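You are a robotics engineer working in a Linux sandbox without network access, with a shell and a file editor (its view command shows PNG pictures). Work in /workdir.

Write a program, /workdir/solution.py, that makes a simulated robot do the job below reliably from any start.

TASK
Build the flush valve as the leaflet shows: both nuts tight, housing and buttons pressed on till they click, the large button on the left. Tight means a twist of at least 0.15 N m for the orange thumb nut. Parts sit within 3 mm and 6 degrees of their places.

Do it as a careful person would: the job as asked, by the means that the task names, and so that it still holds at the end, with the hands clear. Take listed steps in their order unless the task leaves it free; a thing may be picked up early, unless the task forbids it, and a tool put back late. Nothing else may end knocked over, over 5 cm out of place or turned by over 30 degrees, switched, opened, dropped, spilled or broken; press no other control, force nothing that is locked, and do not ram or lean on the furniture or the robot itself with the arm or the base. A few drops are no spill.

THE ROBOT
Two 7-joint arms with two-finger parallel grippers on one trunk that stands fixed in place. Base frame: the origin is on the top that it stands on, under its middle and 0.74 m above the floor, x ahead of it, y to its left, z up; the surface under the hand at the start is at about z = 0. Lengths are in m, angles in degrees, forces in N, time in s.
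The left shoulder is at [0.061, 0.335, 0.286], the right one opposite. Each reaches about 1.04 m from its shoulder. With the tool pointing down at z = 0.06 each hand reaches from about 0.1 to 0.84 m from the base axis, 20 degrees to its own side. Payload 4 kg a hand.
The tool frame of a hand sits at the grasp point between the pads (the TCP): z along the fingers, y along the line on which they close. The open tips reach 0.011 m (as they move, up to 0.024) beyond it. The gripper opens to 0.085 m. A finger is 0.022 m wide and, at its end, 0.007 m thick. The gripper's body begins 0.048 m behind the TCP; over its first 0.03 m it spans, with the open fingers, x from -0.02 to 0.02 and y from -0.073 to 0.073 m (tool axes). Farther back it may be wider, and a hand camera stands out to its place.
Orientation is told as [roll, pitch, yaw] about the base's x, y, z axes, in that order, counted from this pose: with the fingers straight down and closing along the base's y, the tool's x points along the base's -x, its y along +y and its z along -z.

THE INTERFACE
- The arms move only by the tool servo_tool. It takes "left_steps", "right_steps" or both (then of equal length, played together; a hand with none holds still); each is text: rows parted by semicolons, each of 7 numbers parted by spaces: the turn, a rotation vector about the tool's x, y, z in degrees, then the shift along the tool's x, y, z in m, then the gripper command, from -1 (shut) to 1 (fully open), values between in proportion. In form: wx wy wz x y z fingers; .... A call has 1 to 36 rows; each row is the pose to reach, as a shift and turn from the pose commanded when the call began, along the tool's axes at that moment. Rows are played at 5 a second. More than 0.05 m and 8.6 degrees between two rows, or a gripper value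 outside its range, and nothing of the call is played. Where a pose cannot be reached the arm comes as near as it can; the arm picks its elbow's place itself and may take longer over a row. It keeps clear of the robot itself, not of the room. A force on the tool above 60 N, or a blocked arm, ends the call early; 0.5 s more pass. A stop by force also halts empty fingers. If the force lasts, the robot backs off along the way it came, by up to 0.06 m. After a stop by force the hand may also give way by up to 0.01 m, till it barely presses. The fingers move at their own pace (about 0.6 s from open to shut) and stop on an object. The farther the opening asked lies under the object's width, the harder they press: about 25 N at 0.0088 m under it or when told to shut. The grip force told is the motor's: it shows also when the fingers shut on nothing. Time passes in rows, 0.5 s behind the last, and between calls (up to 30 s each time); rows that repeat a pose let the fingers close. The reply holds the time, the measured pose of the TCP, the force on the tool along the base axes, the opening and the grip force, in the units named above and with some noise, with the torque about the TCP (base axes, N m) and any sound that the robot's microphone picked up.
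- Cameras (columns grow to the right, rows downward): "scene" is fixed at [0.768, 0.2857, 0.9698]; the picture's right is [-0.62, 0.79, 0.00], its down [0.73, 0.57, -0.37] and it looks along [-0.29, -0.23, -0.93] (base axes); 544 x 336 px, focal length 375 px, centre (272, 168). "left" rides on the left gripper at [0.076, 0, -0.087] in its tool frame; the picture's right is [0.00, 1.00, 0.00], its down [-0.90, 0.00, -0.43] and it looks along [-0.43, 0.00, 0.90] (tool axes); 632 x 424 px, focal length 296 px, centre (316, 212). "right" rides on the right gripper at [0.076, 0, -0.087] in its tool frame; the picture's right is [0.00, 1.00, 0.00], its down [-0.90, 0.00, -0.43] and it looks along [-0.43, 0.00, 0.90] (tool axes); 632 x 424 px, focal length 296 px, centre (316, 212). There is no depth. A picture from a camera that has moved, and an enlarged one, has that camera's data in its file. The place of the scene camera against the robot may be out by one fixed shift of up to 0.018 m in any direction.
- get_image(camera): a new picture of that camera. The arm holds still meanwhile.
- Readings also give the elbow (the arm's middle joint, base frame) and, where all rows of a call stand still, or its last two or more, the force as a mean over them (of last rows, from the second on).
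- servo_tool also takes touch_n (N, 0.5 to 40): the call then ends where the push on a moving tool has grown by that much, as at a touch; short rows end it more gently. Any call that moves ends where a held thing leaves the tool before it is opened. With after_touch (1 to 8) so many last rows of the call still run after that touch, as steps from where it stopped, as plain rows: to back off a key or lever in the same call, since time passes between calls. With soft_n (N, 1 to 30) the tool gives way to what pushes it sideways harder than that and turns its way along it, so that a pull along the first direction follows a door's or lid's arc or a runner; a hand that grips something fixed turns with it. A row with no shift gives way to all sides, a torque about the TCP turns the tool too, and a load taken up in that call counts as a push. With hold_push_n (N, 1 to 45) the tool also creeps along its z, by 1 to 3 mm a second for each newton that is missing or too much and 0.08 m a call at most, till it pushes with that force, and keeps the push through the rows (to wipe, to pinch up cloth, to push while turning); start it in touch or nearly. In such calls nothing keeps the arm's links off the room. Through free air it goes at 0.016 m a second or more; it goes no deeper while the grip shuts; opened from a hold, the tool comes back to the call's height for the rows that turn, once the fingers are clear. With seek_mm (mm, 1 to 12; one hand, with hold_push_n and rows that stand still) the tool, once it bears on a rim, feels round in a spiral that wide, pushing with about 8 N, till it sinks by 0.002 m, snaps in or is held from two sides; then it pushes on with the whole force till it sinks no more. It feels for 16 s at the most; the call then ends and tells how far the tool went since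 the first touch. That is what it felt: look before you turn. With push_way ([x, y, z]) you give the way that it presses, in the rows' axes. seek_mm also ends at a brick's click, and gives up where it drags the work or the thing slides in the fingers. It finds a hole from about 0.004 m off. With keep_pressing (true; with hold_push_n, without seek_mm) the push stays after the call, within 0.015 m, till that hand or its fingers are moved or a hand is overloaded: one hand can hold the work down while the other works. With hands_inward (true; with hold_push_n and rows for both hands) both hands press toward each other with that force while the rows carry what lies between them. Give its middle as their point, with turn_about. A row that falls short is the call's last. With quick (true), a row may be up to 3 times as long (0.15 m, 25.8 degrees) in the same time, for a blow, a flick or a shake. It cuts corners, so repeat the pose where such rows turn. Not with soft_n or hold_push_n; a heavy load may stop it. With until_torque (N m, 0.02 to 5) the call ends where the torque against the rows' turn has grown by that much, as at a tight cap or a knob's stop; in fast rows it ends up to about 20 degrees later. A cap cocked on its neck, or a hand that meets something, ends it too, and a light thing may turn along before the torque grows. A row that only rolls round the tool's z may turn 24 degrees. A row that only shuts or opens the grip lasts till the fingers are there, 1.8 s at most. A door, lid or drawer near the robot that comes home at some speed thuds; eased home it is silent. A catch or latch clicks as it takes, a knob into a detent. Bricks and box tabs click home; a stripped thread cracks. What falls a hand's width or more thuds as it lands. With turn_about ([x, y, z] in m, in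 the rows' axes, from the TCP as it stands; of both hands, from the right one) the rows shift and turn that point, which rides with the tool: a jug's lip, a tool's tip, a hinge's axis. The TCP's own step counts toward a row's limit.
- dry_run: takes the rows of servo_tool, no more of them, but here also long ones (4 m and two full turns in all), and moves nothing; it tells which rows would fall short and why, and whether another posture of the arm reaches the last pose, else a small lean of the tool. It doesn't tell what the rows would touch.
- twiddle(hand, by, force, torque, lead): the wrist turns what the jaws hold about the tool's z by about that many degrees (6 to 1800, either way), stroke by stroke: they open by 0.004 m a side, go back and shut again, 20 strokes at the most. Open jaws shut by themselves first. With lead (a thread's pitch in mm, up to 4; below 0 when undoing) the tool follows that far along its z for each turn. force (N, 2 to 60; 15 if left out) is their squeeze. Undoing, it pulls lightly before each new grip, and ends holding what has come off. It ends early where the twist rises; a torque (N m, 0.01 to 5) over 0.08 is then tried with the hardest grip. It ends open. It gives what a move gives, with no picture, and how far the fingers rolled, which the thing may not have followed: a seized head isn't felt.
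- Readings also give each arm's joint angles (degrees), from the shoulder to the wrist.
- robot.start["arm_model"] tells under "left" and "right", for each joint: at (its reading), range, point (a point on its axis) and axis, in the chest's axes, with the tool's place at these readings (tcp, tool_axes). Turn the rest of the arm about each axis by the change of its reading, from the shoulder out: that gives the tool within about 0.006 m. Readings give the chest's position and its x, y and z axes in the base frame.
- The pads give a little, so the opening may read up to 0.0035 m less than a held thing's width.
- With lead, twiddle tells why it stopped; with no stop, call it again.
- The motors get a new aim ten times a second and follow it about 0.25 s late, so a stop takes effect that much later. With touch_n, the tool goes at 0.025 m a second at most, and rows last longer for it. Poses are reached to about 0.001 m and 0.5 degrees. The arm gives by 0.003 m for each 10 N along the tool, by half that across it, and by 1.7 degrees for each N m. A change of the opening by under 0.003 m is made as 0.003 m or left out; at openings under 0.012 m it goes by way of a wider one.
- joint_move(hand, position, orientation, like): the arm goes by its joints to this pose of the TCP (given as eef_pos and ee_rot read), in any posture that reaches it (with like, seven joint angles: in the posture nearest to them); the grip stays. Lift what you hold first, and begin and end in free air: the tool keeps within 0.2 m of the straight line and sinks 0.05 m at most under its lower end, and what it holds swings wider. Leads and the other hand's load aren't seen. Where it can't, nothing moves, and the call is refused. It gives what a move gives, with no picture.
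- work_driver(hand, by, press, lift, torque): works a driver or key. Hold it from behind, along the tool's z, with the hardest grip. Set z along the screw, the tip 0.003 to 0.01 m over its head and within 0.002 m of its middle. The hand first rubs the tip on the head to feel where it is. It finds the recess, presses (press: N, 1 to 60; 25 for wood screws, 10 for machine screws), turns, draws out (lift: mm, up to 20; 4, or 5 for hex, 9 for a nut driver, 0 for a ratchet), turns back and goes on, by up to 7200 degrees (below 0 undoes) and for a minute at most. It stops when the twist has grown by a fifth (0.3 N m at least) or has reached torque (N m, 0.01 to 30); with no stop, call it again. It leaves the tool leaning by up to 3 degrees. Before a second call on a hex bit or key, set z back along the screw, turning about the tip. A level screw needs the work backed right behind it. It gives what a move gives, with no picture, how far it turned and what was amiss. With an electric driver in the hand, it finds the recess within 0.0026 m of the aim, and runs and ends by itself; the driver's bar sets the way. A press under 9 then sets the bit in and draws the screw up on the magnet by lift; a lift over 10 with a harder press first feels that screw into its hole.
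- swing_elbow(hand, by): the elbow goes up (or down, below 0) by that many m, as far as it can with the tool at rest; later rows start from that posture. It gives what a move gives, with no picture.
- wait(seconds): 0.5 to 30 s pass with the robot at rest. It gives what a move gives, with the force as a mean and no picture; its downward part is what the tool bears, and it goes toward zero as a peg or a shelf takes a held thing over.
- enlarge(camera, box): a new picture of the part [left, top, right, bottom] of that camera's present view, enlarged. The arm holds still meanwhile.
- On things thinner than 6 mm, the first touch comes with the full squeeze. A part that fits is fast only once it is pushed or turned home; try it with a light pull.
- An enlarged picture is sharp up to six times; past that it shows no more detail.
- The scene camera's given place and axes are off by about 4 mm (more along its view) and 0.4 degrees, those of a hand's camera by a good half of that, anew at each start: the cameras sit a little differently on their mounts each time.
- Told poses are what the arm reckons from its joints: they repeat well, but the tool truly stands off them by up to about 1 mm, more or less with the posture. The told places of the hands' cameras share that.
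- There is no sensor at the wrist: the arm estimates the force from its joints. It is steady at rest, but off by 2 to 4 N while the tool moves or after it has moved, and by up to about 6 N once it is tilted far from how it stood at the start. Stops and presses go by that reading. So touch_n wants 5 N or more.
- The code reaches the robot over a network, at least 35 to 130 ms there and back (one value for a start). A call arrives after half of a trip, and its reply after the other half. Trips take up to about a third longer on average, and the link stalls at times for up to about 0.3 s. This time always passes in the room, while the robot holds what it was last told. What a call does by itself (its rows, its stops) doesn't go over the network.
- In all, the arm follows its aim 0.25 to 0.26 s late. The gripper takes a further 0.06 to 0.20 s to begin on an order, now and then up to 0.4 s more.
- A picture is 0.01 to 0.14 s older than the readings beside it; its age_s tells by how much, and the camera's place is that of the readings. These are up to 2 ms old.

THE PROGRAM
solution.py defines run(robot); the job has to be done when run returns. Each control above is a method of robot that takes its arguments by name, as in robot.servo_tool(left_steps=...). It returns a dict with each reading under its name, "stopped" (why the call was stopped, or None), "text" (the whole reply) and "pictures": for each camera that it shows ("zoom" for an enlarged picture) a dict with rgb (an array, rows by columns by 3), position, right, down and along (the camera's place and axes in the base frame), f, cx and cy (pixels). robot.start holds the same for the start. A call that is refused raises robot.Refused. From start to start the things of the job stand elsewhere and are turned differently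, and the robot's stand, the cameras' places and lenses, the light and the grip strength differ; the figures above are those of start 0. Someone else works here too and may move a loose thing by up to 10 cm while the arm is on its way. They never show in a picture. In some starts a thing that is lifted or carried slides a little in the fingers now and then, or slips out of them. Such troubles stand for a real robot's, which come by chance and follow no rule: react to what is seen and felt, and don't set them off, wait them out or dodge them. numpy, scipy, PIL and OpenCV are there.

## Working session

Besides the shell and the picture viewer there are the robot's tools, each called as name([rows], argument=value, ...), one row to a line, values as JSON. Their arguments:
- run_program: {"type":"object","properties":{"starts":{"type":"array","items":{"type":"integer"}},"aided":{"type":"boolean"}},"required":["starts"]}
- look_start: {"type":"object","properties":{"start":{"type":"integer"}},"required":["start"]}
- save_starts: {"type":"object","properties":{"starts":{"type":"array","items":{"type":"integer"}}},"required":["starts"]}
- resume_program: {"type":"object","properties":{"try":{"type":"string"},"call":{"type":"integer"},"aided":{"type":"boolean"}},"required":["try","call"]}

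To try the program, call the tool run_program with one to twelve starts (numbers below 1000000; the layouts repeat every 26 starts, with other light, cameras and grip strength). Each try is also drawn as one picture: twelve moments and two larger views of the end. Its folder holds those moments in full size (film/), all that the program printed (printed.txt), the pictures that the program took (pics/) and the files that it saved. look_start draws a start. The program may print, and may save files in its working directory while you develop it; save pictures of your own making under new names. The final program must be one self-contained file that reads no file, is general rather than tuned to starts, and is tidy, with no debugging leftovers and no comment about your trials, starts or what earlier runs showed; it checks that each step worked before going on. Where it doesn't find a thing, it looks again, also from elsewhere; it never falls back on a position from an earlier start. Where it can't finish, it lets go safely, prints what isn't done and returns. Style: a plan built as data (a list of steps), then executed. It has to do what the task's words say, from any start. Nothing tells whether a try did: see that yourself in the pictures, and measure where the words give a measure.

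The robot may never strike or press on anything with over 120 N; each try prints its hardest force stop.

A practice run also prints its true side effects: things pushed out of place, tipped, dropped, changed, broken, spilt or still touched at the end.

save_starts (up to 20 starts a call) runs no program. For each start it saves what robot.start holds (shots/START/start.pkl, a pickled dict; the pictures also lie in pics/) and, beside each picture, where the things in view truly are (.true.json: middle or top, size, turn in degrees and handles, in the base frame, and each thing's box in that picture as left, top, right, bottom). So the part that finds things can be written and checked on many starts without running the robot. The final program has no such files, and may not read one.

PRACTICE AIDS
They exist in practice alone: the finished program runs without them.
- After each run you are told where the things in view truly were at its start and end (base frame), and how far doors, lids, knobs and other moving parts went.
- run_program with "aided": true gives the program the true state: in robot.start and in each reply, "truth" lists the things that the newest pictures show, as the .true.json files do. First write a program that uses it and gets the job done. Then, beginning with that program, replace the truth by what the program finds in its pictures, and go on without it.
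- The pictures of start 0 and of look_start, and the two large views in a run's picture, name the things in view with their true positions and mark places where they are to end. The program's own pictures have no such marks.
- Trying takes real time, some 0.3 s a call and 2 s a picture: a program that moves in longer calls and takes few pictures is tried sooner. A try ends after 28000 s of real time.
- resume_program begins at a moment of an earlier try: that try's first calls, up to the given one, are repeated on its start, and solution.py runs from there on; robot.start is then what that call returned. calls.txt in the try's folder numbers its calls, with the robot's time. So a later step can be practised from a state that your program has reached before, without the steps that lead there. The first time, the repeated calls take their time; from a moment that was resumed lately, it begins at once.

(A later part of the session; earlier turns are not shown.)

```bash
cd /workdir && ls && ls src dev && wc -l src/* && cat dev/build.sh
```

```text
dev
mont.py
pics
runs
shots
solution.py
src
start0
tab.py
dev:
base.py
brief.sh
build.sh
core0.py
debug.py
geo.py
geo2.py
geo3.py
hand0.py
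hm.py
inject.py
m.py
m19.pkl
mounts.pkl
prof.py
src_v1
src_v2a
src_v2b
sub.py
t1.py
t2.py
t3.py
t4.py
t_cal.py
t_close.py
t_dims.py
t_grip.py
t_hunt.py
t_ins.py
t_margin.py
t_ov.py
t_surv.py
util.py
x_reach.py
x_side.py

src:
p1_geometry.py
p2_kit.py
p3_vision.py
p4_find.py
p5_hand.py
p6_plan.py
p7_job.py
  212 src/p1_geometry.py
  141 src/p2_kit.py
  194 src/p3_vision.py
  170 src/p4_find.py
  216 src/p5_hand.py
   37 src/p6_plan.py
  439 src/p7_job.py
 1409 total
cd /workdir; cat src/p[1-7]_*.py > solution.py; [ "$1" = final ] || cat dev/debug.py >> solution.py; (cd /tmp; python3 -c "import sys; sys.path.insert(0,'/workdir'); import solution"; rm -rf /workdir/__pycache__); wc -l solution.py
```

```bash
cd /workdir && cat src/p1* src/p2*
```

```text
"""Builds the flush valve as its leaflet shows.

Lengths are in millimetres and angles in degrees, except where the robot is spoken to. The parts
are found by matching the edges of their known shapes in the pictures of the hand cameras.
"""
from contextlib import suppress
from dataclasses import dataclass
from functools import cached_property
from itertools import islice, product

import cv2
import numpy as np
from scipy.fft import fft2, ifft2
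from scipy.spatial import cKDTree
from scipy.spatial.transform import Rotation


class Setback(Exception):
    """Something did not work out; the step may be tried again."""


class ShortFall(Setback):
    """An arm did not get where it was sent."""


class Defeat(Exception):
    """The job cannot be finished."""


# ---------------------------------------------------------------- geometry

ORIGIN, UP = np.zeros(3), np.array([0.0, 0.0, 1.0])


def norm(vectors):
    return np.linalg.norm(vectors, axis=-1)


def unit(vectors):
    return vectors / np.maximum(norm(vectors), 1e-9)[..., None]


def rotation(vector):
    return Rotation.from_rotvec(np.radians(vector)).as_matrix()


def rotation_vector(matrix):
    return np.degrees(Rotation.from_matrix(matrix).as_rotvec())


def wrapped(angle, period=360):
    return (angle + period / 2) % period - period / 2


class Pose:
    """A rigid placement: the position p, and the axes as the columns of R."""

    def __init__(self, p=(0, 0, 0), R=np.eye(3)):
        self.p, self.R = np.array(p, float), np.array(R, float)

    def __matmul__(self, other):
        axes = self.R @ other.R
        return Pose(self.apply(other.p), 1.5 * axes - 0.5 * axes @ axes.T @ axes)   # kept orthonormal

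    def inverse(self):
        return Pose(-self.p @ self.R, self.R.T)

    def apply(self, points):
        return np.asarray(points) @ self.R.T + self.p

    def local(self, points):
        return (np.asarray(points) - self.p) @ self.R

    def shifted(self, x=0, y=0, z=0):
        return Pose(self.p + (x, y, z), self.R)

    def at_height(self, z):
        return Pose((*self.p[:2], z), self.R)

    def backed(self, distance):
        return self @ Pose(UP * distance)

    def nudged(self, twist):
        """The pose after a shift along and a turn about its own axes."""
        return self @ Pose(twist[:3], rotation(twist[3:]))

    def twist_to(self, other):
        return np.concatenate([self.local(other.p), rotation_vector(self.R.T @ other.R)])

    @property
    def yaw(self):
        return np.degrees(np.arctan2(-self.R[0, 1], self.R[1, 1]))

    @property
    def tilt(self):
        return np.degrees(np.arccos(np.clip(self.R[2, 2], -1, 1)))


def upright(p, yaw=0):
    return Pose(p, rotation(UP * yaw))


def pitched(angle):
    return Pose(R=rotation([0, angle, 0]))


def circle(centre, radius):
    """Points on a level circle, with its direction at each."""
    angles = np.linspace(0, 2 * np.pi, int(np.clip(3 * radius, 20, 60)), endpoint=False)
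    outward = np.column_stack([np.cos(angles), np.sin(angles), 0 * angles])
    return np.hstack([centre + radius * outward, np.cross(UP, outward)])


def line(start, end):
    """Points on a straight line, with its direction at each."""
    way = np.subtract(end, start)
    count = int(np.clip(norm(way) / 3, 1, 30))
    shares = (np.arange(count)[:, None] + 0.5) / count
    return np.hstack([start + shares * way, np.tile(unit(way), (count, 1))])


@dataclass(frozen=True)
class Solid:
    """An upright prism: round if size is a radius, a box if it is (length, width)."""
    size: object
    low: float
    high: float
    x: float = 0
    y: float = 0
    holes: tuple = ()       # (x, radius) of each
    bevel: float = 0        # by how much its edges are eased
    chrome: bool = False
    core: bool = False      # one that lies within another, but for its ends

    @property
    def round(self):
        return np.isscalar(self.size)

    def corners(self, z, inset=0):
        half = np.array(self.size) / 2 - inset
        return [np.array([self.x + a * half[0], self.y + b * half[1], z])
                for a, b in ((1, 1), (-1, 1), (-1, -1), (1, -1))]

    def outline(self, z, inset=0):
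        if self.round:
            return circle((self.x, self.y, z), self.size - inset)
        corners = self.corners(z, inset)
        return np.vstack([line(corners[k - 1], corners[k]) for k in range(4)])

    @cached_property
    def rims(self):
        """The edges of its two ends."""
        ends = self.high - self.bevel, self.low + self.bevel
        holes = [circle((self.x + x, self.y, z), radius + self.bevel)
                 for z in ends for x, radius in self.holes]
        return np.vstack([self.outline(z, self.bevel) for z in ends] + holes)

    @cached_property
    def flesh(self):
        """Points a little way under its surface."""
        depth = min(3, (self.high - self.low) / 2)
        heights = np.linspace(self.low + depth, self.high - depth, 3)
        return np.vstack([self.outline(z, 2.5)[::2, :3] for z in heights])

    def flanks(self, eye):
        """The upright edges, as they stand out when seen from the eye."""
        if self.core:
            return np.zeros((0, 6))
        if self.round:
            centre = np.array([self.x, self.y, self.low])
            toward = (eye - centre) * (1, 1, 0)
            cosines = [min(self.size / max(norm(toward), 1e-6), 1)]
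            if self.chrome and norm(toward) > 1.5 * abs(eye[2]):
                cosines.append(0.68)    # as it lies, it mirrors the board outside of these lines
            feet = [centre + self.size * rotation(UP * side * np.degrees(np.arccos(cosine))) @ unit(toward)
                    for cosine in cosines for side in (1, -1)]
        else:
            feet = self.corners(self.low)
        rise = UP * (self.high - self.low - 2 * self.bevel)
        return np.vstack([line(foot, foot + rise) for foot in feet])

    def distance(self, points):
        """How far the points lie outside the outline, seen from above; below 0 inside it."""
        flat = points[:, :2] - (self.x, self.y)
        return norm(flat) - self.size if self.round else (abs(flat) - np.array(self.size) / 2).max(1)

    def hides(self, points, eye):
        """Whether the solid stands between each of the points and the eye."""
        skin = 0.15 + self.bevel
        start = points - (self.x, self.y, (self.low + self.high) / 2)
        way = eye - points + 1e-7
        footprint = (2 * self.size,) * 2 if self.round else self.size
        half = np.array([*footprint, self.high - self.low]) / 2 - skin
        bounds = np.sort([(-half - start) / way, (half - start) / way], axis=0)
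        enter, leave = np.maximum(bounds[0].max(1), 0), np.minimum(bounds[1].min(1), 1)
        start, way = start[:, :2], way[:, :2]
        if self.round:
            nearest = -(start * way).sum(1) / norm(way) ** 2
            miss = norm(start + nearest[:, None] * way)
            chord = np.sqrt(np.maximum(half[0] ** 2 - miss ** 2, 0)) / norm(way)
            enter, leave = np.maximum(enter, nearest - chord), np.minimum(leave, nearest + chord)
        hidden = leave > enter
        for x, radius in self.holes:
            ends = [norm(start + share[:, None] * way - (x, 0)) for share in (enter, leave)]
            hidden &= np.maximum(*ends) > radius + skin
        return hidden


def ring(outer, inner, low, high, bevel=0):
    return Solid(outer, low, high, holes=((0, inner),), bevel=bevel)


# ---------------------------------------------------------------- the kit

BOARD = 10      # height of the board on which the kit is laid out
STUD = 56       # from the middle of the seat to each stud
LARGE_HOLE, SMALL_HOLE = -12.5, 16.5    # along the housing, from its middle


@dataclass(frozen=True)
class Kind:
    """A sort of part. Its solids stand on the origin; x runs along its length."""
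    name: str
    solids: tuple
    colour: str = ""
    period: float = 0       # the turn after which it looks the same; 0 if it is round
    rests: float = BOARD    # height of its foot where it is laid out
    holder: Solid = None    # in or on which it is laid out
    width: float = 0        # between the fingers
    tips: float = 0         # height of the fingertips over its foot
    aside: float = 0        # from its axis to the grip
    handles: tuple = (0,)   # where along its length it can be gripped

    @cached_property
    def height(self):
        return max(solid.high for solid in self.solids)

    @cached_property
    def rims(self):
        return np.vstack([solid.rims for solid in self.solids])

    @cached_property
    def radius(self):
        return norm(self.rims[:, :2]).max()

    @property
    def reversible(self):
        return np.allclose([solid.low + solid.high for solid in self.solids], self.height)


SEAT = Kind("valve seat", (
    Solid((170, 110), 0, 13.2, bevel=0.6),
    ring(34.2, 14.5, 13.2, 39, 0.3),
    ring(16.2, 13.3, 5, 45.3, 0.2),
    *(solid for x in (-STUD, STUD) for solid in (
        Solid(7.2, 31, 88, x, bevel=0.3), Solid(4, 88, 176.5, x), Solid(3, 170, 178, x, core=True))),
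), period=180)
WEB = Kind("web between the seat's posts", (Solid((132, 20), 13.2, 31),))
KIT_BOARD = Solid((660, 280), 0, BOARD)
BENCH = Kind("board and free table", (KIT_BOARD, Solid((900, 420), -1, 0, y=-20)))     # round the seat
SEAL = Kind("seal", (ring(26, 17, 0, 7, 0.4),), "red", rests=BOARD + 8, holder=Solid(26, 0, 8),
            width=12.5, tips=2.5, aside=19.5)
TUBE = Kind("overflow tube", (
    Solid(14.5, 21, 143.5), Solid(12.7, 135, 149, holes=((0, 11.5),), core=True),
    Solid(25.8, 17, 21, bevel=0.3), Solid(12.5, 0, 17, bevel=0.3),
), "grey", holder=Solid(17.5, 0, 15), width=29, tips=115)
BLUE_FLOAT = Kind("large float", (ring(27, 15.25, 0, 30, 0.3),), "blue", width=54, tips=11)
GREEN_FLOAT = Kind("small float", (ring(22, 15.25, 0, 24, 0.3),), "green", width=44, tips=6)
BRIDGE_PLATE = Solid((136, 44), 0, 8, holes=((-STUD, 4.8), (0, 15.3), (STUD, 4.8)))
RAILS = Solid((80, 30), 0, 8)
GUIDE_BRIDGE = Kind("guide bridge", (BRIDGE_PLATE,), "yellow", period=180, rests=BOARD + 8,
                    holder=RAILS, width=44, tips=-5, handles=(0, 30, -30))
TOP_BRIDGE = Kind("top bridge", (BRIDGE_PLATE, ring(19, 15.4, 8, 24, 0.3)), "black", period=180,
                  rests=BOARD + 8, holder=RAILS, width=44, tips=-5, handles=(0, 30, -30))
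SLEEVE = Kind("spacer sleeve", (ring(9, 4.6, 0, 60, 0.3),), "white", holder=Solid(13.5, 0, 14),
              width=18, tips=36)
NUT = Kind("thumb nut", (ring(12.95, 3.95, 4, 16, 0.1), ring(8, 3.95, 0, 4, 0.1)), "orange",
           width=27, tips=3)
HOUSING = Kind("button housing", (
    Solid((60, 46), 18, 28, holes=((LARGE_HOLE, 12.7), (SMALL_HOLE, 9.2))), ring(22, 19.3, 0, 18),
    Solid((56, 42), 18.3, 21, core=True),
), "white", period=360, width=46, tips=10)
LARGE_BUTTON = Kind("large button", (
    Solid(12, 1.6, 20.4, chrome=True), Solid(10.5, 0, 22, core=True),
), width=24, tips=10)
SMALL_BUTTON = Kind("small button", (
    Solid(8.5, 1.6, 20.4, chrome=True), Solid(7, 0, 22, core=True),
), width=17, tips=10)


@dataclass(eq=False)
class Thing:
    kind: Kind
    pose: Pose

    @property
    def middle(self):
        return self.pose.apply(UP * self.kind.height / 2)

    @property
    def hull(self):
        return self.pose.apply(self.kind.rims[:, :3])

    @property
    def bottom(self):
        return self.hull[:, 2].min()

    def moved(self, frame, twist):
        """The thing after a shift along and a turn about the axes of this frame."""
        return Thing(self.kind, frame.nudged(twist) @ frame.inverse() @ self.pose)

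    def flipped(self):
        return Thing(self.kind, self.pose.backed(self.kind.height) @ pitched(180))

    def edges(self, eye):
        """Points on its edges as they would stand out from the eye, and the edges' directions."""
        eye = self.pose.local(eye)
        edges = np.vstack([self.kind.rims, *(solid.flanks(eye) for solid in self.kind.solids)])
        return self.pose.apply(edges[:, :3]), edges[:, 3:] @ self.pose.R.T

    def hides(self, points, eye):
        points, eye = self.pose.local(points), self.pose.local(eye)
        return np.any([solid.hides(points, eye) for solid in self.kind.solids], axis=0)


def fingertip(opening):
    """How far the fingertips reach beyond the TCP; the fingers swing on links."""
    return np.sqrt(57.15 ** 2 - (opening / 2 - 5.4) ** 2) - 32.5


def gripper(opening):
    """The hand as it points down with its TCP at the origin; it closes along y."""
    tip, half = -fingertip(opening), opening / 2
    fingers = [Solid((width, outer - inner), tip + low, high, y=side * (outer + inner) / 2)
               for side in (-1, 1)
               for width, inner, outer, low, high in (
                   (22, half, half + 7.5, 0, 48), (22, half, half + 13, 7, 48),
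                   (40, half + 2, min(half + 36, 73), 37, 48))]
    return Kind("hand", (*fingers, Solid((40, 146), 48, 105), Solid(38, 78, 200)))


CAMERA = Kind("camera", (Solid((36, 26), 84, 200, -83), Solid((40, 26), 102, 200, -52),
                         Solid((26, 26), 86, 200, 43), Solid((42, 92), 135, 200, -60)))
LENS = np.array([-76, 0, 87])


def gaps(pose, opening, points):
    """Between these points and each piece of the hand, as it comes along its axis to this pose."""
    points = pose.local(points)
    return np.array([np.maximum(solid.distance(points), solid.low - points[:, 2]).min()
                     for solid in gripper(opening).solids + CAMERA.solids])
```

```bash
cd /workdir && cat src/p3* src/p4*
```

```text
# ---------------------------------------------------------------- matching shapes to pictures

class View:
    """A picture with its camera's place, and the hand and load that hide some of it."""

    def __init__(self, picture, mount, hand, load=None):
        axes = np.column_stack([picture[key] for key in ("right", "down", "along")])
        self.told = Pose(1000 * np.array(picture["position"]), Rotation.from_matrix(axes).as_matrix())
        self.pose, self.hand, self.load = self.told @ mount, hand, load
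        self.f, self.centre = picture["f"], np.array([picture["cx"], picture["cy"]]) - 0.5
        self.rgb = cv2.GaussianBlur(picture["rgb"].astype(np.float32), (0, 0), 0.8)
        self.size = np.array(self.rgb.shape[1::-1])
        self.tones = 16 * np.sqrt(self.rgb + 4)
        self.grain = max(0.4, np.median(norm(self.tones[::3, 2::3] - self.tones[::3, :-2:3])) / 2)

    @cached_property
    def field(self):
        return edge_field(self.tones, self.grain)

    def project(self, points):
        seen = self.pose.local(points)
        return self.f * seen[..., :2] / np.maximum(seen[..., 2:], 1) + self.centre

    def slopes(self, points):
        """The pixels by which each point moves for a millimetre along each base axis."""
        seen = self.pose.local(points)
        rows = self.pose.R.T[:2] - (seen[..., :2] / seen[..., 2:])[..., None] * self.pose.R[:, 2]
        return rows * (self.f / seen[..., 2])[..., None, None]

    def shows(self, points, things=()):
        pixels = self.project(points)
        shown = ((pixels > 3) & (pixels < self.size - 4)).all(-1)
        for thing in filter(None, (self.hand, self.load, *things)):
            shown[shown] = ~thing.hides(points[shown], self.pose.p)
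        return shown


def sample(image, pixels):
    pixels = np.clip(pixels, -1e4, 1e4).astype(np.float32)
    return cv2.remap(image, pixels[..., 0], pixels[..., 1], cv2.INTER_LINEAR,
                     borderMode=cv2.BORDER_REPLICATE)


def edge_field(tones, grain):
    """How clear an edge is at each pixel, as a vector at twice the angle of its normal."""
    down, right = np.gradient(tones, axis=(0, 1))
    xx, yy, xy = (cv2.GaussianBlur(term.sum(-1), (0, 0), 0.7)
                  for term in (right * right, down * down, right * down))
    return np.dstack([xx - yy, 2 * xy]) / (xx + yy + (4 * grain) ** 2)[..., None]


def doubled(ways):
    """Directions in the form that edge_field gives them."""
    x, y = ways.T[:2]
    return np.column_stack([x * x - y * y, 2 * x * y])


class Edges:
    """The points on a thing's edges that a view ought to show."""

    def __init__(self, thing, view, others=()):
        points, ways = thing.edges(view.pose.p)
        shown = view.shows(points, (thing, *others))
        shown &= abs((ways * unit(points - view.pose.p)).sum(1)) < 0.97
        self.view, self.points, self.count = view, points[shown], int(shown.sum())
        slopes = view.slopes(self.points)
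        self.along = unit(np.einsum("nij,nj->ni", slopes, ways[shown]))
        self.across = self.along[:, ::-1] * (1, -1)
        self.gradient = np.einsum("ni,nij->nj", self.across, slopes)
        self.scale = norm(self.gradient)

    def motion(self, frame):
        """By how many pixels each edge moves sideways as its point is nudged in this frame."""
        moment = np.radians(np.cross(self.points - frame.p, self.gradient))
        return np.hstack([self.gradient @ frame.R, moment @ frame.R])

    def match(self, reach):
        """For each point, the pixels to the likeliest edge within reach, and how clear that is."""
        reach = np.maximum(reach * self.scale, 1.0)[:, None]
        span = min(np.ceil(2 * reach.max()) + 2, 40)
        steps = np.arange(-span, span + 0.1, 0.5)
        scan = self.view.project(self.points)[:, None] + steps[:, None] * self.across[:, None]
        profile = np.mean([sample(self.view.tones, scan + k * self.along[:, None])
                           for k in (-2, -1, 0, 1, 2)], axis=0)
        rise = norm(profile[:, 2:] - profile[:, :-2]) / self.view.grain
        before, peak, after, steps = rise[:, :-2], rise[:, 1:-1], rise[:, 2:], steps[2:-2]
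        merit = (peak >= np.maximum(before, after)) * peak / (peak + 12)
        best = np.arange(self.count), (merit * np.exp(-0.5 * (steps / reach) ** 2)).argmax(1)
        before, peak, after = before[best], peak[best], after[best]
        nudge = 0.25 * (before - after) / np.minimum(before - 2 * peak + after, -1e-6)
        return steps[best[1]] + np.clip(nudge, -0.5, 0.5), peak ** 4 / (peak ** 4 + 2.5 ** 4)

    def equations(self, reach):
        """The offsets with their weights and with the spread that a true match has."""
        offsets, clear = self.match(reach)
        spread = np.hypot(0.35, 0.2 * self.scale)
        return offsets, clear / spread ** 2 / max(1, self.count / 30), np.maximum(
            spread, 0.5 * reach * self.scale)


def edges_of(thing, views, others=()):
    return [edges for edges in (Edges(thing, view, others) for view in views) if edges.count >= 8]


def robust_step(motions, equations, drift, slack):
    """The least-squares step that heeds only edges which agree, held back by a prior."""
    offsets, weights, spread = map(np.concatenate, zip(*equations))
    motions, firmness = np.vstack(motions), 1 / np.maximum(slack, 1e-3) ** 2
    step = np.zeros(len(slack))
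    for _ in range(5):
        trust = weights / (1 + ((offsets - motions @ step) / (2 * spread)) ** 2) ** 2
        step = np.linalg.solve(motions.T * trust @ motions + np.diag(firmness),
                               motions.T * trust @ offsets - firmness * drift)
    return step


REACHES = (1.2, 0.9, 0.6, 0.45, 0.35)


def refine(thing, views, slack, others=(), frame=None):
    """The thing moved until its edges lie on those seen; slack is how freely, along each axis."""
    frame, twist, fitted = frame or thing.pose, np.zeros(6), thing
    for reach in REACHES:
        sights = edges_of(fitted, views, others)
        if sights:
            twist += robust_step([edges.motion(frame.nudged(twist)) for edges in sights],
                                 [edges.equations(reach) for edges in sights], twist, np.array(slack))
            fitted = thing.moved(frame, twist)
    return fitted


def search(thing, views, spans, others=(), frame=None):
    """The thing at the best of a grid of poses that reaches this far along each axis."""
    frame, sights = frame or thing.pose, edges_of(thing, views, others)
    if not sights:
        return thing
    points = frame.local(np.vstack([edges.points for edges in sights]))
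    levers = [np.radians(norm(np.delete(points, axis, 1)).mean()) for axis in range(3)]
    lengths, pitch = np.array(spans) * [1, 1, 1, *levers], 0.7
    while np.prod(counts := 2 * np.ceil(lengths / pitch).astype(int) + 1) > 10000:
        pitch *= 1.1
    twists = np.array(list(product(*(np.linspace(-span, span, count) for span, count in zip(spans, counts)))))
    turns, scores = frame.R @ rotation(twists[:, 3:]), 0
    for edges in sights:
        few = slice(None, None, 1 + edges.count // 150)
        points = frame.local(edges.points[few]) @ turns.swapaxes(1, 2) + frame.apply(twists[:, None, :3])
        field = cv2.GaussianBlur(edges.view.field, (0, 0), 0.35 * pitch * edges.scale.mean())
        scores += (sample(field, edges.view.project(points)) * doubled(edges.across[few])).sum((1, 2))
    return thing.moved(frame, twists[np.argmax(scores)])


def support(thing, views, others=()):
    """The share of the thing's edges that the views bear out."""
    shares = []
    for edges in edges_of(thing, views, others):
        offsets, _ = edges.match(0.5)
        pixels = edges.view.project(edges.points) + offsets[:, None] * edges.across
        clear = (sample(edges.view.field, pixels[None])[0] * doubled(edges.across)).sum(1)
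        shares += list(np.maximum(clear, 0) * (abs(offsets) < np.hypot(0.8, 0.5 * edges.scale)))
    return np.sum(shares) / max(len(shares), 25 * len(views))


def rough_mount(thing, views):
    """The camera's shift on its mount, from where each view by itself puts the thing."""
    rows = [np.hstack([-view.told.R, np.eye(3)[:, :2]]) for view in views]
    seen = [search(thing, [view], (9, 9, 14, 0, 0, 0)).pose.p - thing.pose.p for view in views]
    shifts = np.linalg.lstsq(np.vstack([*rows, 0.1 * np.eye(5)]), np.r_[np.ravel(seen), [0] * 5],
                             rcond=None)[0]
    thing.pose = thing.pose.shifted(*shifts[3:])
    return Pose(shifts[:3])


def calibrate(things, views, mount):
    """How the camera sits on its mount, from several views of things of known height."""
    slack = np.array([3, 3, 6, 0.3, 0.3, 0.3] + [5, 5, 0, 0, 0, 3] * len(things))
    for reach in (2, 1.5) + REACHES:
        motions, equations = [], []
        for view in views:
            view.pose = view.told @ mount
        for k, thing in enumerate(things):
            for edges in edges_of(thing, views, [other for other in things if other is not thing]):
                motion = np.zeros((edges.count, len(slack)))
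                motion[:, :6] = -edges.motion(edges.view.pose)
                motion[:, 6 * k + 6:6 * k + 12] = edges.motion(thing.pose)
                motions.append(motion)
                equations.append(edges.equations(reach))
        drift = np.pad(Pose().twist_to(mount), (0, 6 * len(things)))
        steps = robust_step(motions, equations, drift, slack).reshape(-1, 6)
        mount = mount.nudged(steps[0])
        for thing, step in zip(things, steps[1:]):
            thing.pose = thing.pose.nudged(step)
    return mount


# ---------------------------------------------------------------- finding the parts

HUES = {"red": (-15, 15), "orange": (15, 39), "yellow": (39, 72), "green": (98, 165),
        "blue": (190, 245)}
SHADES = {"black": (0, 0.85), "grey": (0.3, 1.4), "white": (0.9, np.inf)}
CELL = 1.5


def colour_at(points, views, things):
    seen = [sample(view.rgb, view.project(points)[None])[0][view.shows(points, things)]
            for view in views]
    return np.median(np.vstack(seen), axis=0) if sum(map(len, seen)) else np.full(3, 128.0)


def surface_colour(thing, views, others):
    solid = thing.kind.solids[0]
    skin = np.vstack([solid.outline(solid.low, 2.5), solid.outline(solid.high, 2.5),
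                      solid.outline((solid.low + solid.high) / 2)])
    return colour_at(thing.pose.apply(skin[:, :3]), views, (thing, *others))


def has_hue(thing, views, others):
    """Whether the thing's surface shows the hue of its kind; chrome may mirror any."""
    colour = surface_colour(thing, views, others)
    hue, saturation, _ = cv2.cvtColor(np.float32([[colour]]), cv2.COLOR_RGB2HSV)[0, 0]
    if thing.kind.colour not in HUES:
        return saturation < 0.5 or not thing.kind.colour
    low, high = HUES[thing.kind.colour]
    return saturation > 0.24 and (hue - low) % 360 < high - low


def has_shade(thing, views, others):
    """Whether the thing is as light or dark against the board around it as its kind is."""
    low, high = SHADES.get(thing.kind.colour, (0, np.inf))
    around = circle((*thing.middle[:2], BOARD), thing.kind.radius + 12)[:, :3]
    board = colour_at(around, views, (thing, *others)).mean()
    return low * board < surface_colour(thing, views, others).mean() < high * board


def is_there(thing, views, others, enough=0.45):
    return support(thing, views, others) > enough and has_hue(thing, views, others)


def is_apart(thing, others, overlap):
    """Whether less than this share of the thing lies inside any one of the others."""
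    flesh = thing.pose.apply(np.vstack([solid.flesh for solid in thing.kind.solids]))
    return all(other.hides(flesh, flesh + 0.01).mean() < overlap for other in others)


def attitudes(kind, tilt):
    """A part with this tilt, turned in every way, as it rests on the origin."""
    span = 360 if tilt % 180 else min(kind.period, 90)
    for spin in np.arange(0, kind.period or 1, 90):
        thing = Thing(kind, pitched(tilt) @ upright(ORIGIN, spin))
        pose = thing.pose.shifted(*-thing.middle[:2], -thing.bottom if tilt else 0)
        for yaw in np.arange(0, span or 1, 200 / norm(Thing(kind, pose).hull[:, :2]).max()):
            yield Thing(kind, upright(ORIGIN, yaw) @ pose)


class Overview:
    """What several views show of the square around a point, beside the things that are known."""

    def __init__(self, views, centre, known=(), reach=240):
        self.views, self.known, self.spectra = views, known, {}
        self.grid = centre[:2] + np.mgrid[-reach:reach:CELL, -reach:reach:CELL].transpose(1, 2, 0)
        self.shape = self.grid.shape[:2]

    def spectrum(self, height):
        """Of the edges that the views agree on at about this height, seen from above."""
        height = 2 * round(height / 2)
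        if height not in self.spectra:
            points = np.dstack([self.grid, np.full(self.shape, height)])
            total, weight = 0, 0.3
            for view in self.views:
                shown = np.float32(view.shows(points[2::4, 2::4] + 3 * UP, self.known))
                free = cv2.resize(cv2.erode(shown, np.ones((3, 3))), self.shape)[..., None]
                total += free * edge_field(sample(view.tones, view.project(points)), 1.5 * view.grain)
                weight += free
            field = cv2.GaussianBlur(total / weight, (0, 0), 0.6)
            self.spectra[height] = fft2(np.complex64(field @ (1, 1j)))
        return self.spectra[height]

    def stencils(self, thing):
        """The spectra of the thing's level edges as seen from above, for its chief heights."""
        eye = thing.middle + 200 * UP
        points, ways = thing.edges(eye)
        shown = ~thing.hides(points, eye) & (abs(ways[:, 2]) < 0.8)
        points, ways = points[shown], unit(ways[shown, :2])
        layers = np.rint(points[:, 2] / 6)
        for layer in sorted(set(layers), key=lambda layer: -(layers == layer).sum())[:3]:
            own, stencil = layers == layer, np.zeros(self.shape, np.complex64)
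            np.add.at(stencil, tuple(np.rint(points[own, :2].T / CELL).astype(int)),
                      doubled(ways[own]) @ (1, -1j) / len(points))
            yield points[own, 2].mean(), fft2(stencil).conj()

    def tops(self, things):
        """For each height at which one of the things has a level top, where that lies."""
        points, tops = np.pad(self.grid.reshape(-1, 2), ((0, 0), (0, 1))), {}
        for thing in things:
            for solid in thing.kind.solids[:2]:
                over = solid.distance(thing.pose.local(points)).reshape(self.shape) < 0
                level = round(thing.pose.p[2] + solid.high)
                tops[level] = tops.get(level, False) | over
        return {level: over for level, over in tops.items() if over.any()}

    def guesses(self, kind, tops, tilt=0, count=30):
        """The things of this kind and tilt, resting on one of these tops, that match best."""
        things = list(attitudes(kind, tilt))
        best, choice = np.zeros(self.shape), np.zeros(self.grid.shape, int)
        for k, thing in enumerate(things):
            layers = list(self.stencils(thing))
            for level, over in tops.items():
                score = over * ifft2(sum(self.spectrum(level + z) * stencil for z, stencil in layers)).real
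                choice[score > best] = k, level
                best = np.maximum(best, score)
        peaks = np.argwhere((best >= cv2.dilate(best, np.ones((13, 13)))) & (best > 0.01))
        for i, j in peaks[np.argsort(-best[tuple(peaks.T)])[:count]]:
            k, level = choice[i, j]
            yield Thing(kind, things[k].pose.shifted(*self.grid[i, j], level))

    def likely(self, kind, tops, others, overlap, tilt=0):
        """The few best guesses that stand apart from the other things and have the right colour."""
        return islice((locate(thing, self.views, others) for thing in self.guesses(kind, tops, tilt)
                       if has_hue(thing, self.views, others) and has_shade(thing, self.views, others)
                       and is_apart(thing, others, overlap)), 4)

    def ranked(self, things, others, enough):
        """Those of the things that the views bear out, the best first."""
        return sorted((thing for thing in things if is_there(thing, self.views, others, enough)),
                      key=lambda thing: -support(thing, self.views, others))

    def standing(self, kind, area=True, others=()):
        """The matches for a part that stands in this area as it was laid out."""
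        return self.ranked(self.likely(kind, {kind.rests: area}, others, 0.1), others, 0.27)

    def strays(self, kind, bases, tilt_step):
        """The matches for a part that may lie in any way on one of the bases, or lean there."""
        tops, tilts = self.tops(bases), range(0, 91 if kind.reversible else 181, tilt_step)
        return self.ranked([thing for tilt in tilts for thing in self.likely(kind, tops, self.known, 0.45, tilt)],
                           self.known, 0.2)


def locate(thing, views, others=(), span=3):
    """The thing fitted to the views by sliding it over what it rests on, within the span."""
    frame, turns = Pose(thing.middle), bool(thing.kind.period or thing.pose.tilt > 4)
    if span:
        thing = search(thing, views, (span, span, 0, 0, 0, turns * min(1.5 * span, 15)), others, frame)
    return refine(thing, views, (3, 3, 0, 0, 0, 2 * turns), others, frame)


def polish(thing, views, others):
    """The thing fitted to the views, free to rise and to tilt."""
    spans = np.array([6, 6, 8, 16, 16, 10 * bool(thing.kind.period)])
    for share in (1, 0.35):
        thing = search(thing, views, share * spans, others, Pose(thing.middle, thing.pose.R))
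    return refine(thing, views, 0.3 * spans, others, Pose(thing.middle, thing.pose.R))


def steadied(part):
    """The part without the slight tilt and the slight height over its rest that a fit leaves."""
    kind, pose = part.kind, part.pose
    if pose.tilt < 4:
        z = next((level for level in (0, BOARD, kind.rests) if abs(level - pose.p[2]) < 2.5), pose.p[2])
        return Thing(kind, upright((*part.middle[:2], z), pose.yaw if kind.period else 0))
    if kind.period:
        return part
    return Thing(kind, upright(pose.p, np.degrees(np.arctan2(pose.R[1, 2], pose.R[0, 2])))
                 @ pitched(pose.tilt))
```

```bash
cd /workdir && cat src/p5* src/p6*
```

```text
# ---------------------------------------------------------------- the hands

TOOL_AXES = np.array([-1, 1, -1])       # from a hand's upright axes to those of its tool
WIDE_OPEN = 85
CRUISE = 265                            # height of the TCP at which an empty hand clears the kit
YAWS = np.arange(60, 301, 7.5)          # of a hand, well within the range of either wrist
HALF_WAY = 42                           # the lean in the hand at which a lying part can be stood up
LEANS = [sign * lean for lean in (20, HALF_WAY, 90, 90 + HALF_WAY) for sign in (1, -1)] + [0]


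class Hand:
    """One arm. Its pose is upright when the fingers point down and close along the base's y."""

    def __init__(self, robot, name):
        self.robot, self.name, self.side = robot, name, 1 if name == "left" else -1
        self.mount = Pose()     # by how much its camera sits otherwise than is told
        self.optics = None      # of that camera, known from its first picture
        self.load = None        # what it holds, posed in its own axes
        self.clicked = False    # whether a snap was heard in this step
        self.read(robot.start)
        self.aim, self.asked = self.pose, min(self.opening, WIDE_OPEN)

    def read(self, reply):
        def own(key):
            return np.array(reply[f"{self.name}_{key}"], float)

        turn = Rotation.from_euler("xyz", own("ee_rot"), degrees=True).as_matrix()
        self.pose = Pose(1000 * own("eef_pos"), turn)
        self.opening = 1000 * float(own("grip_width"))
        self.wrist_yaw = 180 - self.side * own("joint angles")[6]
        self.clicked |= "snap" in str(reply.get("heard"))

    @property
    def held(self):
        return self.load and Thing(self.load.kind, self.pose @ self.load.pose)

    @property
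    def height(self):
        """That of the load's foot over the board."""
        return self.held.pose.p[2] - BOARD

    def path(self, goal, stride=40, turn=7.5):
        """The straight way to the goal, turning the way that keeps the wrist within its range."""
        start = self.aim
        first = self.wrist_yaw + wrapped(start.yaw - self.wrist_yaw)
        last = first + wrapped(goal.yaw - first)
        if abs(last - first) > 20:
            last = goal.yaw % 360
        leans = [rotation_vector(pose.R @ rotation(-UP * pose.yaw)) for pose in (start, goal)]
        count = int(np.ceil(max(norm(goal.p - start.p) / stride,
                                (abs(last - first) + norm(leans[1] - leans[0])) / turn, 1)))
        return [Pose(start.p + share * (goal.p - start.p),
                     rotation(leans[0] + share * (leans[1] - leans[0]))
                     @ rotation(UP * (first + share * (last - first))))
                for share in np.arange(1, count + 1) / count]

    def rows(self, poses):
        fingers, rows = np.clip(2 * self.asked / WIDE_OPEN - 1, -1, 1), []
        for pose in poses:
            shift, turn = self.aim.twist_to(pose).reshape(2, 3) * TOOL_AXES
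            rows.append(" ".join(f"{value:.5f}" for value in (*turn, *shift / 1000, fingers)))
        return {f"{self.name}_steps": ";".join(rows)}

    def reaches(self, goal):
        poses = self.path(goal.at_height(CRUISE), 200, 40) + [goal.backed(60), goal]
        return "every row is in reach" in self.robot.dry_run(**self.rows(poses))["text"]

    def play(self, poses, **options):
        """Runs one call through these poses. Tells whether it ended at a touch."""
        reply = self.robot.servo_tool(**self.rows(poses), **options)
        self.read(reply)
        goal, stopped = poses[-1], reply["stopped"] or ""
        touched, pushed = "as much as was asked" in stopped, "hold_push_n" in options
        astray = not (touched or pushed) and (stopped or norm(goal.p - self.pose.p) > 12)
        if astray or "seek_mm" in options:
            self.aim = self.pose
        elif touched or pushed:
            self.aim = goal.backed(goal.local(self.pose.p)[2])
        else:
            self.aim = goal.nudged(0.25 * goal.twist_to(self.pose))
        if "left the tool" in stopped:
            self.load = None
            raise Setback("the part slipped out of the fingers")
        if astray:
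            raise (Setback if stopped else ShortFall)(
                f"the {self.name} arm did not get where it was sent: {stopped or 'it fell short'}")
        return touched

    def move(self, goal, stride=40, **options):
        """Goes straight to the goal. Tells whether it ended at a touch."""
        poses = self.path(goal, stride)
        rows = 22 if abs(poses[-1].yaw % 360 - self.aim.yaw % 360) + goal.tilt + self.aim.tilt > 150 else 36
        return any(self.play(poses[k:k + rows], **options) for k in range(0, len(poses), rows))

    def settle(self, goal):
        """Goes to the goal and makes up for it once if it ends clearly off."""
        self.move(goal)
        if norm((self.pose.p - goal.p)[:2]) > 0.6:
            self.move(goal)

    def rise(self, height):
        if self.aim.p[2] < height - 1:
            self.move(self.aim.at_height(height))

    def travel(self, goal, height=CRUISE):
        """Goes to the goal by way of a height at which nothing is in the way."""
        self.rise(height)
        if goal.p[2] < height - 1:
            self.move(goal.at_height(height))
        self.move(goal)

    def withdraw(self):
        """Draws back gently along the fingers."""
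        self.move(self.aim.backed(25 + self.aim.tilt), stride=10)

    def grip(self, opening):
        self.asked = opening
        self.play([self.aim])

    def lower(self, height, touch):
        """Lowers the load's foot toward this height over the board, till it meets this force."""
        self.move(self.aim.at_height(self.pose.p[2] + height - self.height), 4, touch_n=touch)

    def release(self):
        """Lets go of the load, if any, and rises clear."""
        if self.load or self.asked < self.opening - 3:
            self.load = None
            self.grip(self.opening + 7)
        if self.aim.p[2] < CRUISE - 1:
            with suppress(ShortFall):   # a push leaves the commanded pose deeper than the hand is
                self.withdraw()
            self.aim = self.pose
            self.rise(CRUISE)

    def twiddle(self, torque, lead):
        """Screws on what lies between the fingers. Tells how far it ran, and whether it is tight."""
        reply = self.robot.twiddle(hand=self.name, by=1800, force=15, torque=torque, lead=lead)
        self.read(reply)
        self.aim, self.asked, self.load = self.pose, self.opening, None
        if "shut on nothing" in reply["text"]:
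            raise Setback("the nut is not between the fingers")
        return lead * float(reply.get("fingers rolled", 0)) / 360, "rose to the torque" in reply["text"]

    def park(self):
        place = upright((450, 420 * self.side, 340), 180)
        if norm(self.pose.p - place.p) > 20:
            self.travel(place)

    def look(self, points=None):
        """A new view: all that the camera sees, or enlarged to the part around these points."""
        box = self.box_around(points) if points is not None else None
        if box:
            picture = self.robot.enlarge(camera=self.name, box=box)["pictures"]["zoom"]
        else:
            picture = self.robot.get_image(camera=self.name)["pictures"][self.name]
        view = View(picture, self.mount, Thing(gripper(self.opening), self.pose), self.held)
        if not box:
            self.optics = view.f, view.centre, view.size, self.pose.inverse() @ view.told
        return view

    def look_from(self, stand, points=None):
        """A view from this pose, or from as near it as the arm comes."""
        with suppress(ShortFall):
            self.travel(stand)
        return self.look(points)

    def box_around(self, points):
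        f, centre, size, place = self.optics
        seen = (self.pose @ place @ self.mount).local(points)
        pixels = np.clip(f * seen[:, :2] / np.maximum(seen[:, 2:], 1) + centre, 0, size)
        low, high = pixels.min(0) - 18, pixels.max(0) + 18
        share = max(*((high - low) / size), 0.3)
        if share > 0.85:
            return None
        corner = np.clip((low + high - share * size) / 2, 0, (1 - share) * size)
        return [int(value) for value in (*corner, *(corner + share * size))]


def viewpoint(point, yaw, height=CRUISE, ahead=0, aside=0):
    """The hand's pose with its camera over the point, or so far ahead or aside of it."""
    return upright((*point[:2], height), yaw) @ Pose((-LENS[0] - ahead, aside, 0))


def grips(part):
    """The poses in which a hand can hold the part, each with its cost: least if it can be fitted so."""
    kind, tip = part.kind, fingertip(part.kind.width)
    body, fingers = kind.solids[0], gripper(kind.width)
    floor = BOARD if abs(part.bottom - kind.rests) < 1 else part.bottom
    for way_up, x, spin, lean in product((part, part.flipped())[:1 + kind.reversible], kind.handles,
                                         np.arange(0, 360, 180 if kind.period else 7.5), LEANS):
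        held_at = max(kind.tips, 0.3 * body.low + 0.7 * body.high) if lean else kind.tips
        pose = (way_up.pose @ upright((x, 0, held_at), spin) @ pitched(-lean)
                @ Pose((0, kind.aside, tip - 10 * bool(lean))))
        if pose.tilt < 57 and abs(pose.R[2, 1]) < 0.6:
            pose = pose.shifted(z=max(floor + 1.5 - Thing(fingers, pose).bottom, 0))
            if Thing(CAMERA, pose).bottom > BOARD + 8:
                yield abs(x) / 5 + bool(lean) * (12 + abs(lean) / 8 + 20 * abs(pose.R[2, 1])), pose


def as_gripped(hand, part):
    """The part in the hand's axes, as the pads have centred and squared it."""
    kind, pose = part.kind, hand.pose.inverse() @ part.pose
    if kind.reversible and pose.tilt > 90:
        pose = Thing(kind, pose).flipped().pose
    lean = np.degrees(np.arctan2(pose.R[0, 2], pose.R[2, 2]))
    turn = 180 * bool(kind.period and pose.R[1, 1] < 0)
    return Thing(kind, Pose((pose.p[0], -kind.aside, pose.p[2])) @ pitched(lean) @ upright((0, 0, 0), turn))


def holding(hand, place, yaw):
    """The hand's pose, as near this yaw as the load's shape allows, with the load at this place."""
    yaw, period = yaw + hand.load.pose.yaw, hand.load.kind.period
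    yaw += wrapped(place.yaw - yaw, period) if period else 0
    return upright(place.p, yaw) @ hand.load.pose.inverse()


# ---------------------------------------------------------------- the plan

@dataclass(frozen=True, eq=False)
class Step:
    """One part to fit. Heights are over the board, and those of the part are of its foot."""
    kind: Kind
    action: str         # the method of Job that brings it home
    host: Kind          # what it goes onto
    entry: float        # the height at which it meets that
    home: float         # the height at which it belongs
    x: float = 0        # along the host
    lead_in: float = 8  # how far below the entry it is surely on
    floor: float = 135  # the TCP can go no lower; from there the part slides by itself


# The seat's x runs from left to right for someone who faces the leaflet.
PLAN = [
    Step(SEAL, "slide_on", SEAT, entry=45.3, home=40, floor=69.7),
    Step(TUBE, "slide_on", SEAT, entry=45.3, home=29),
    Step(BLUE_FLOAT, "slide_on", TUBE, entry=178, home=51),
    Step(GUIDE_BRIDGE, "slide_on", SEAT, entry=178, home=88),
    Step(SLEEVE, "slide_on", SEAT, entry=178, home=96, x=-STUD),
    Step(SLEEVE, "slide_on", SEAT, entry=178, home=96, x=STUD),
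    Step(GREEN_FLOAT, "slide_on", TUBE, entry=178, home=96),
    Step(TOP_BRIDGE, "slide_on", SEAT, entry=178, home=156),
    Step(NUT, "screw_on", SEAT, entry=178, home=164, x=STUD, lead_in=4),
    Step(NUT, "screw_on", SEAT, entry=178, home=164, x=-STUD, lead_in=4),
    Step(HOUSING, "press_on", TOP_BRIDGE, entry=180, home=164, lead_in=5),
    Step(LARGE_BUTTON, "press_on", HOUSING, entry=192, home=185, x=LARGE_HOLE, lead_in=3),
    Step(SMALL_BUTTON, "press_on", HOUSING, entry=192, home=185, x=SMALL_HOLE, lead_in=3),
]
TIGHT = 0.28            # N m, with a margin over the 0.15 that is asked
THREAD_PITCH = 1.25
PRESSES = 16, 22, 24, 28    # N, tried in turn till the part clicks
ATTEMPTS = 10           # for each step
```

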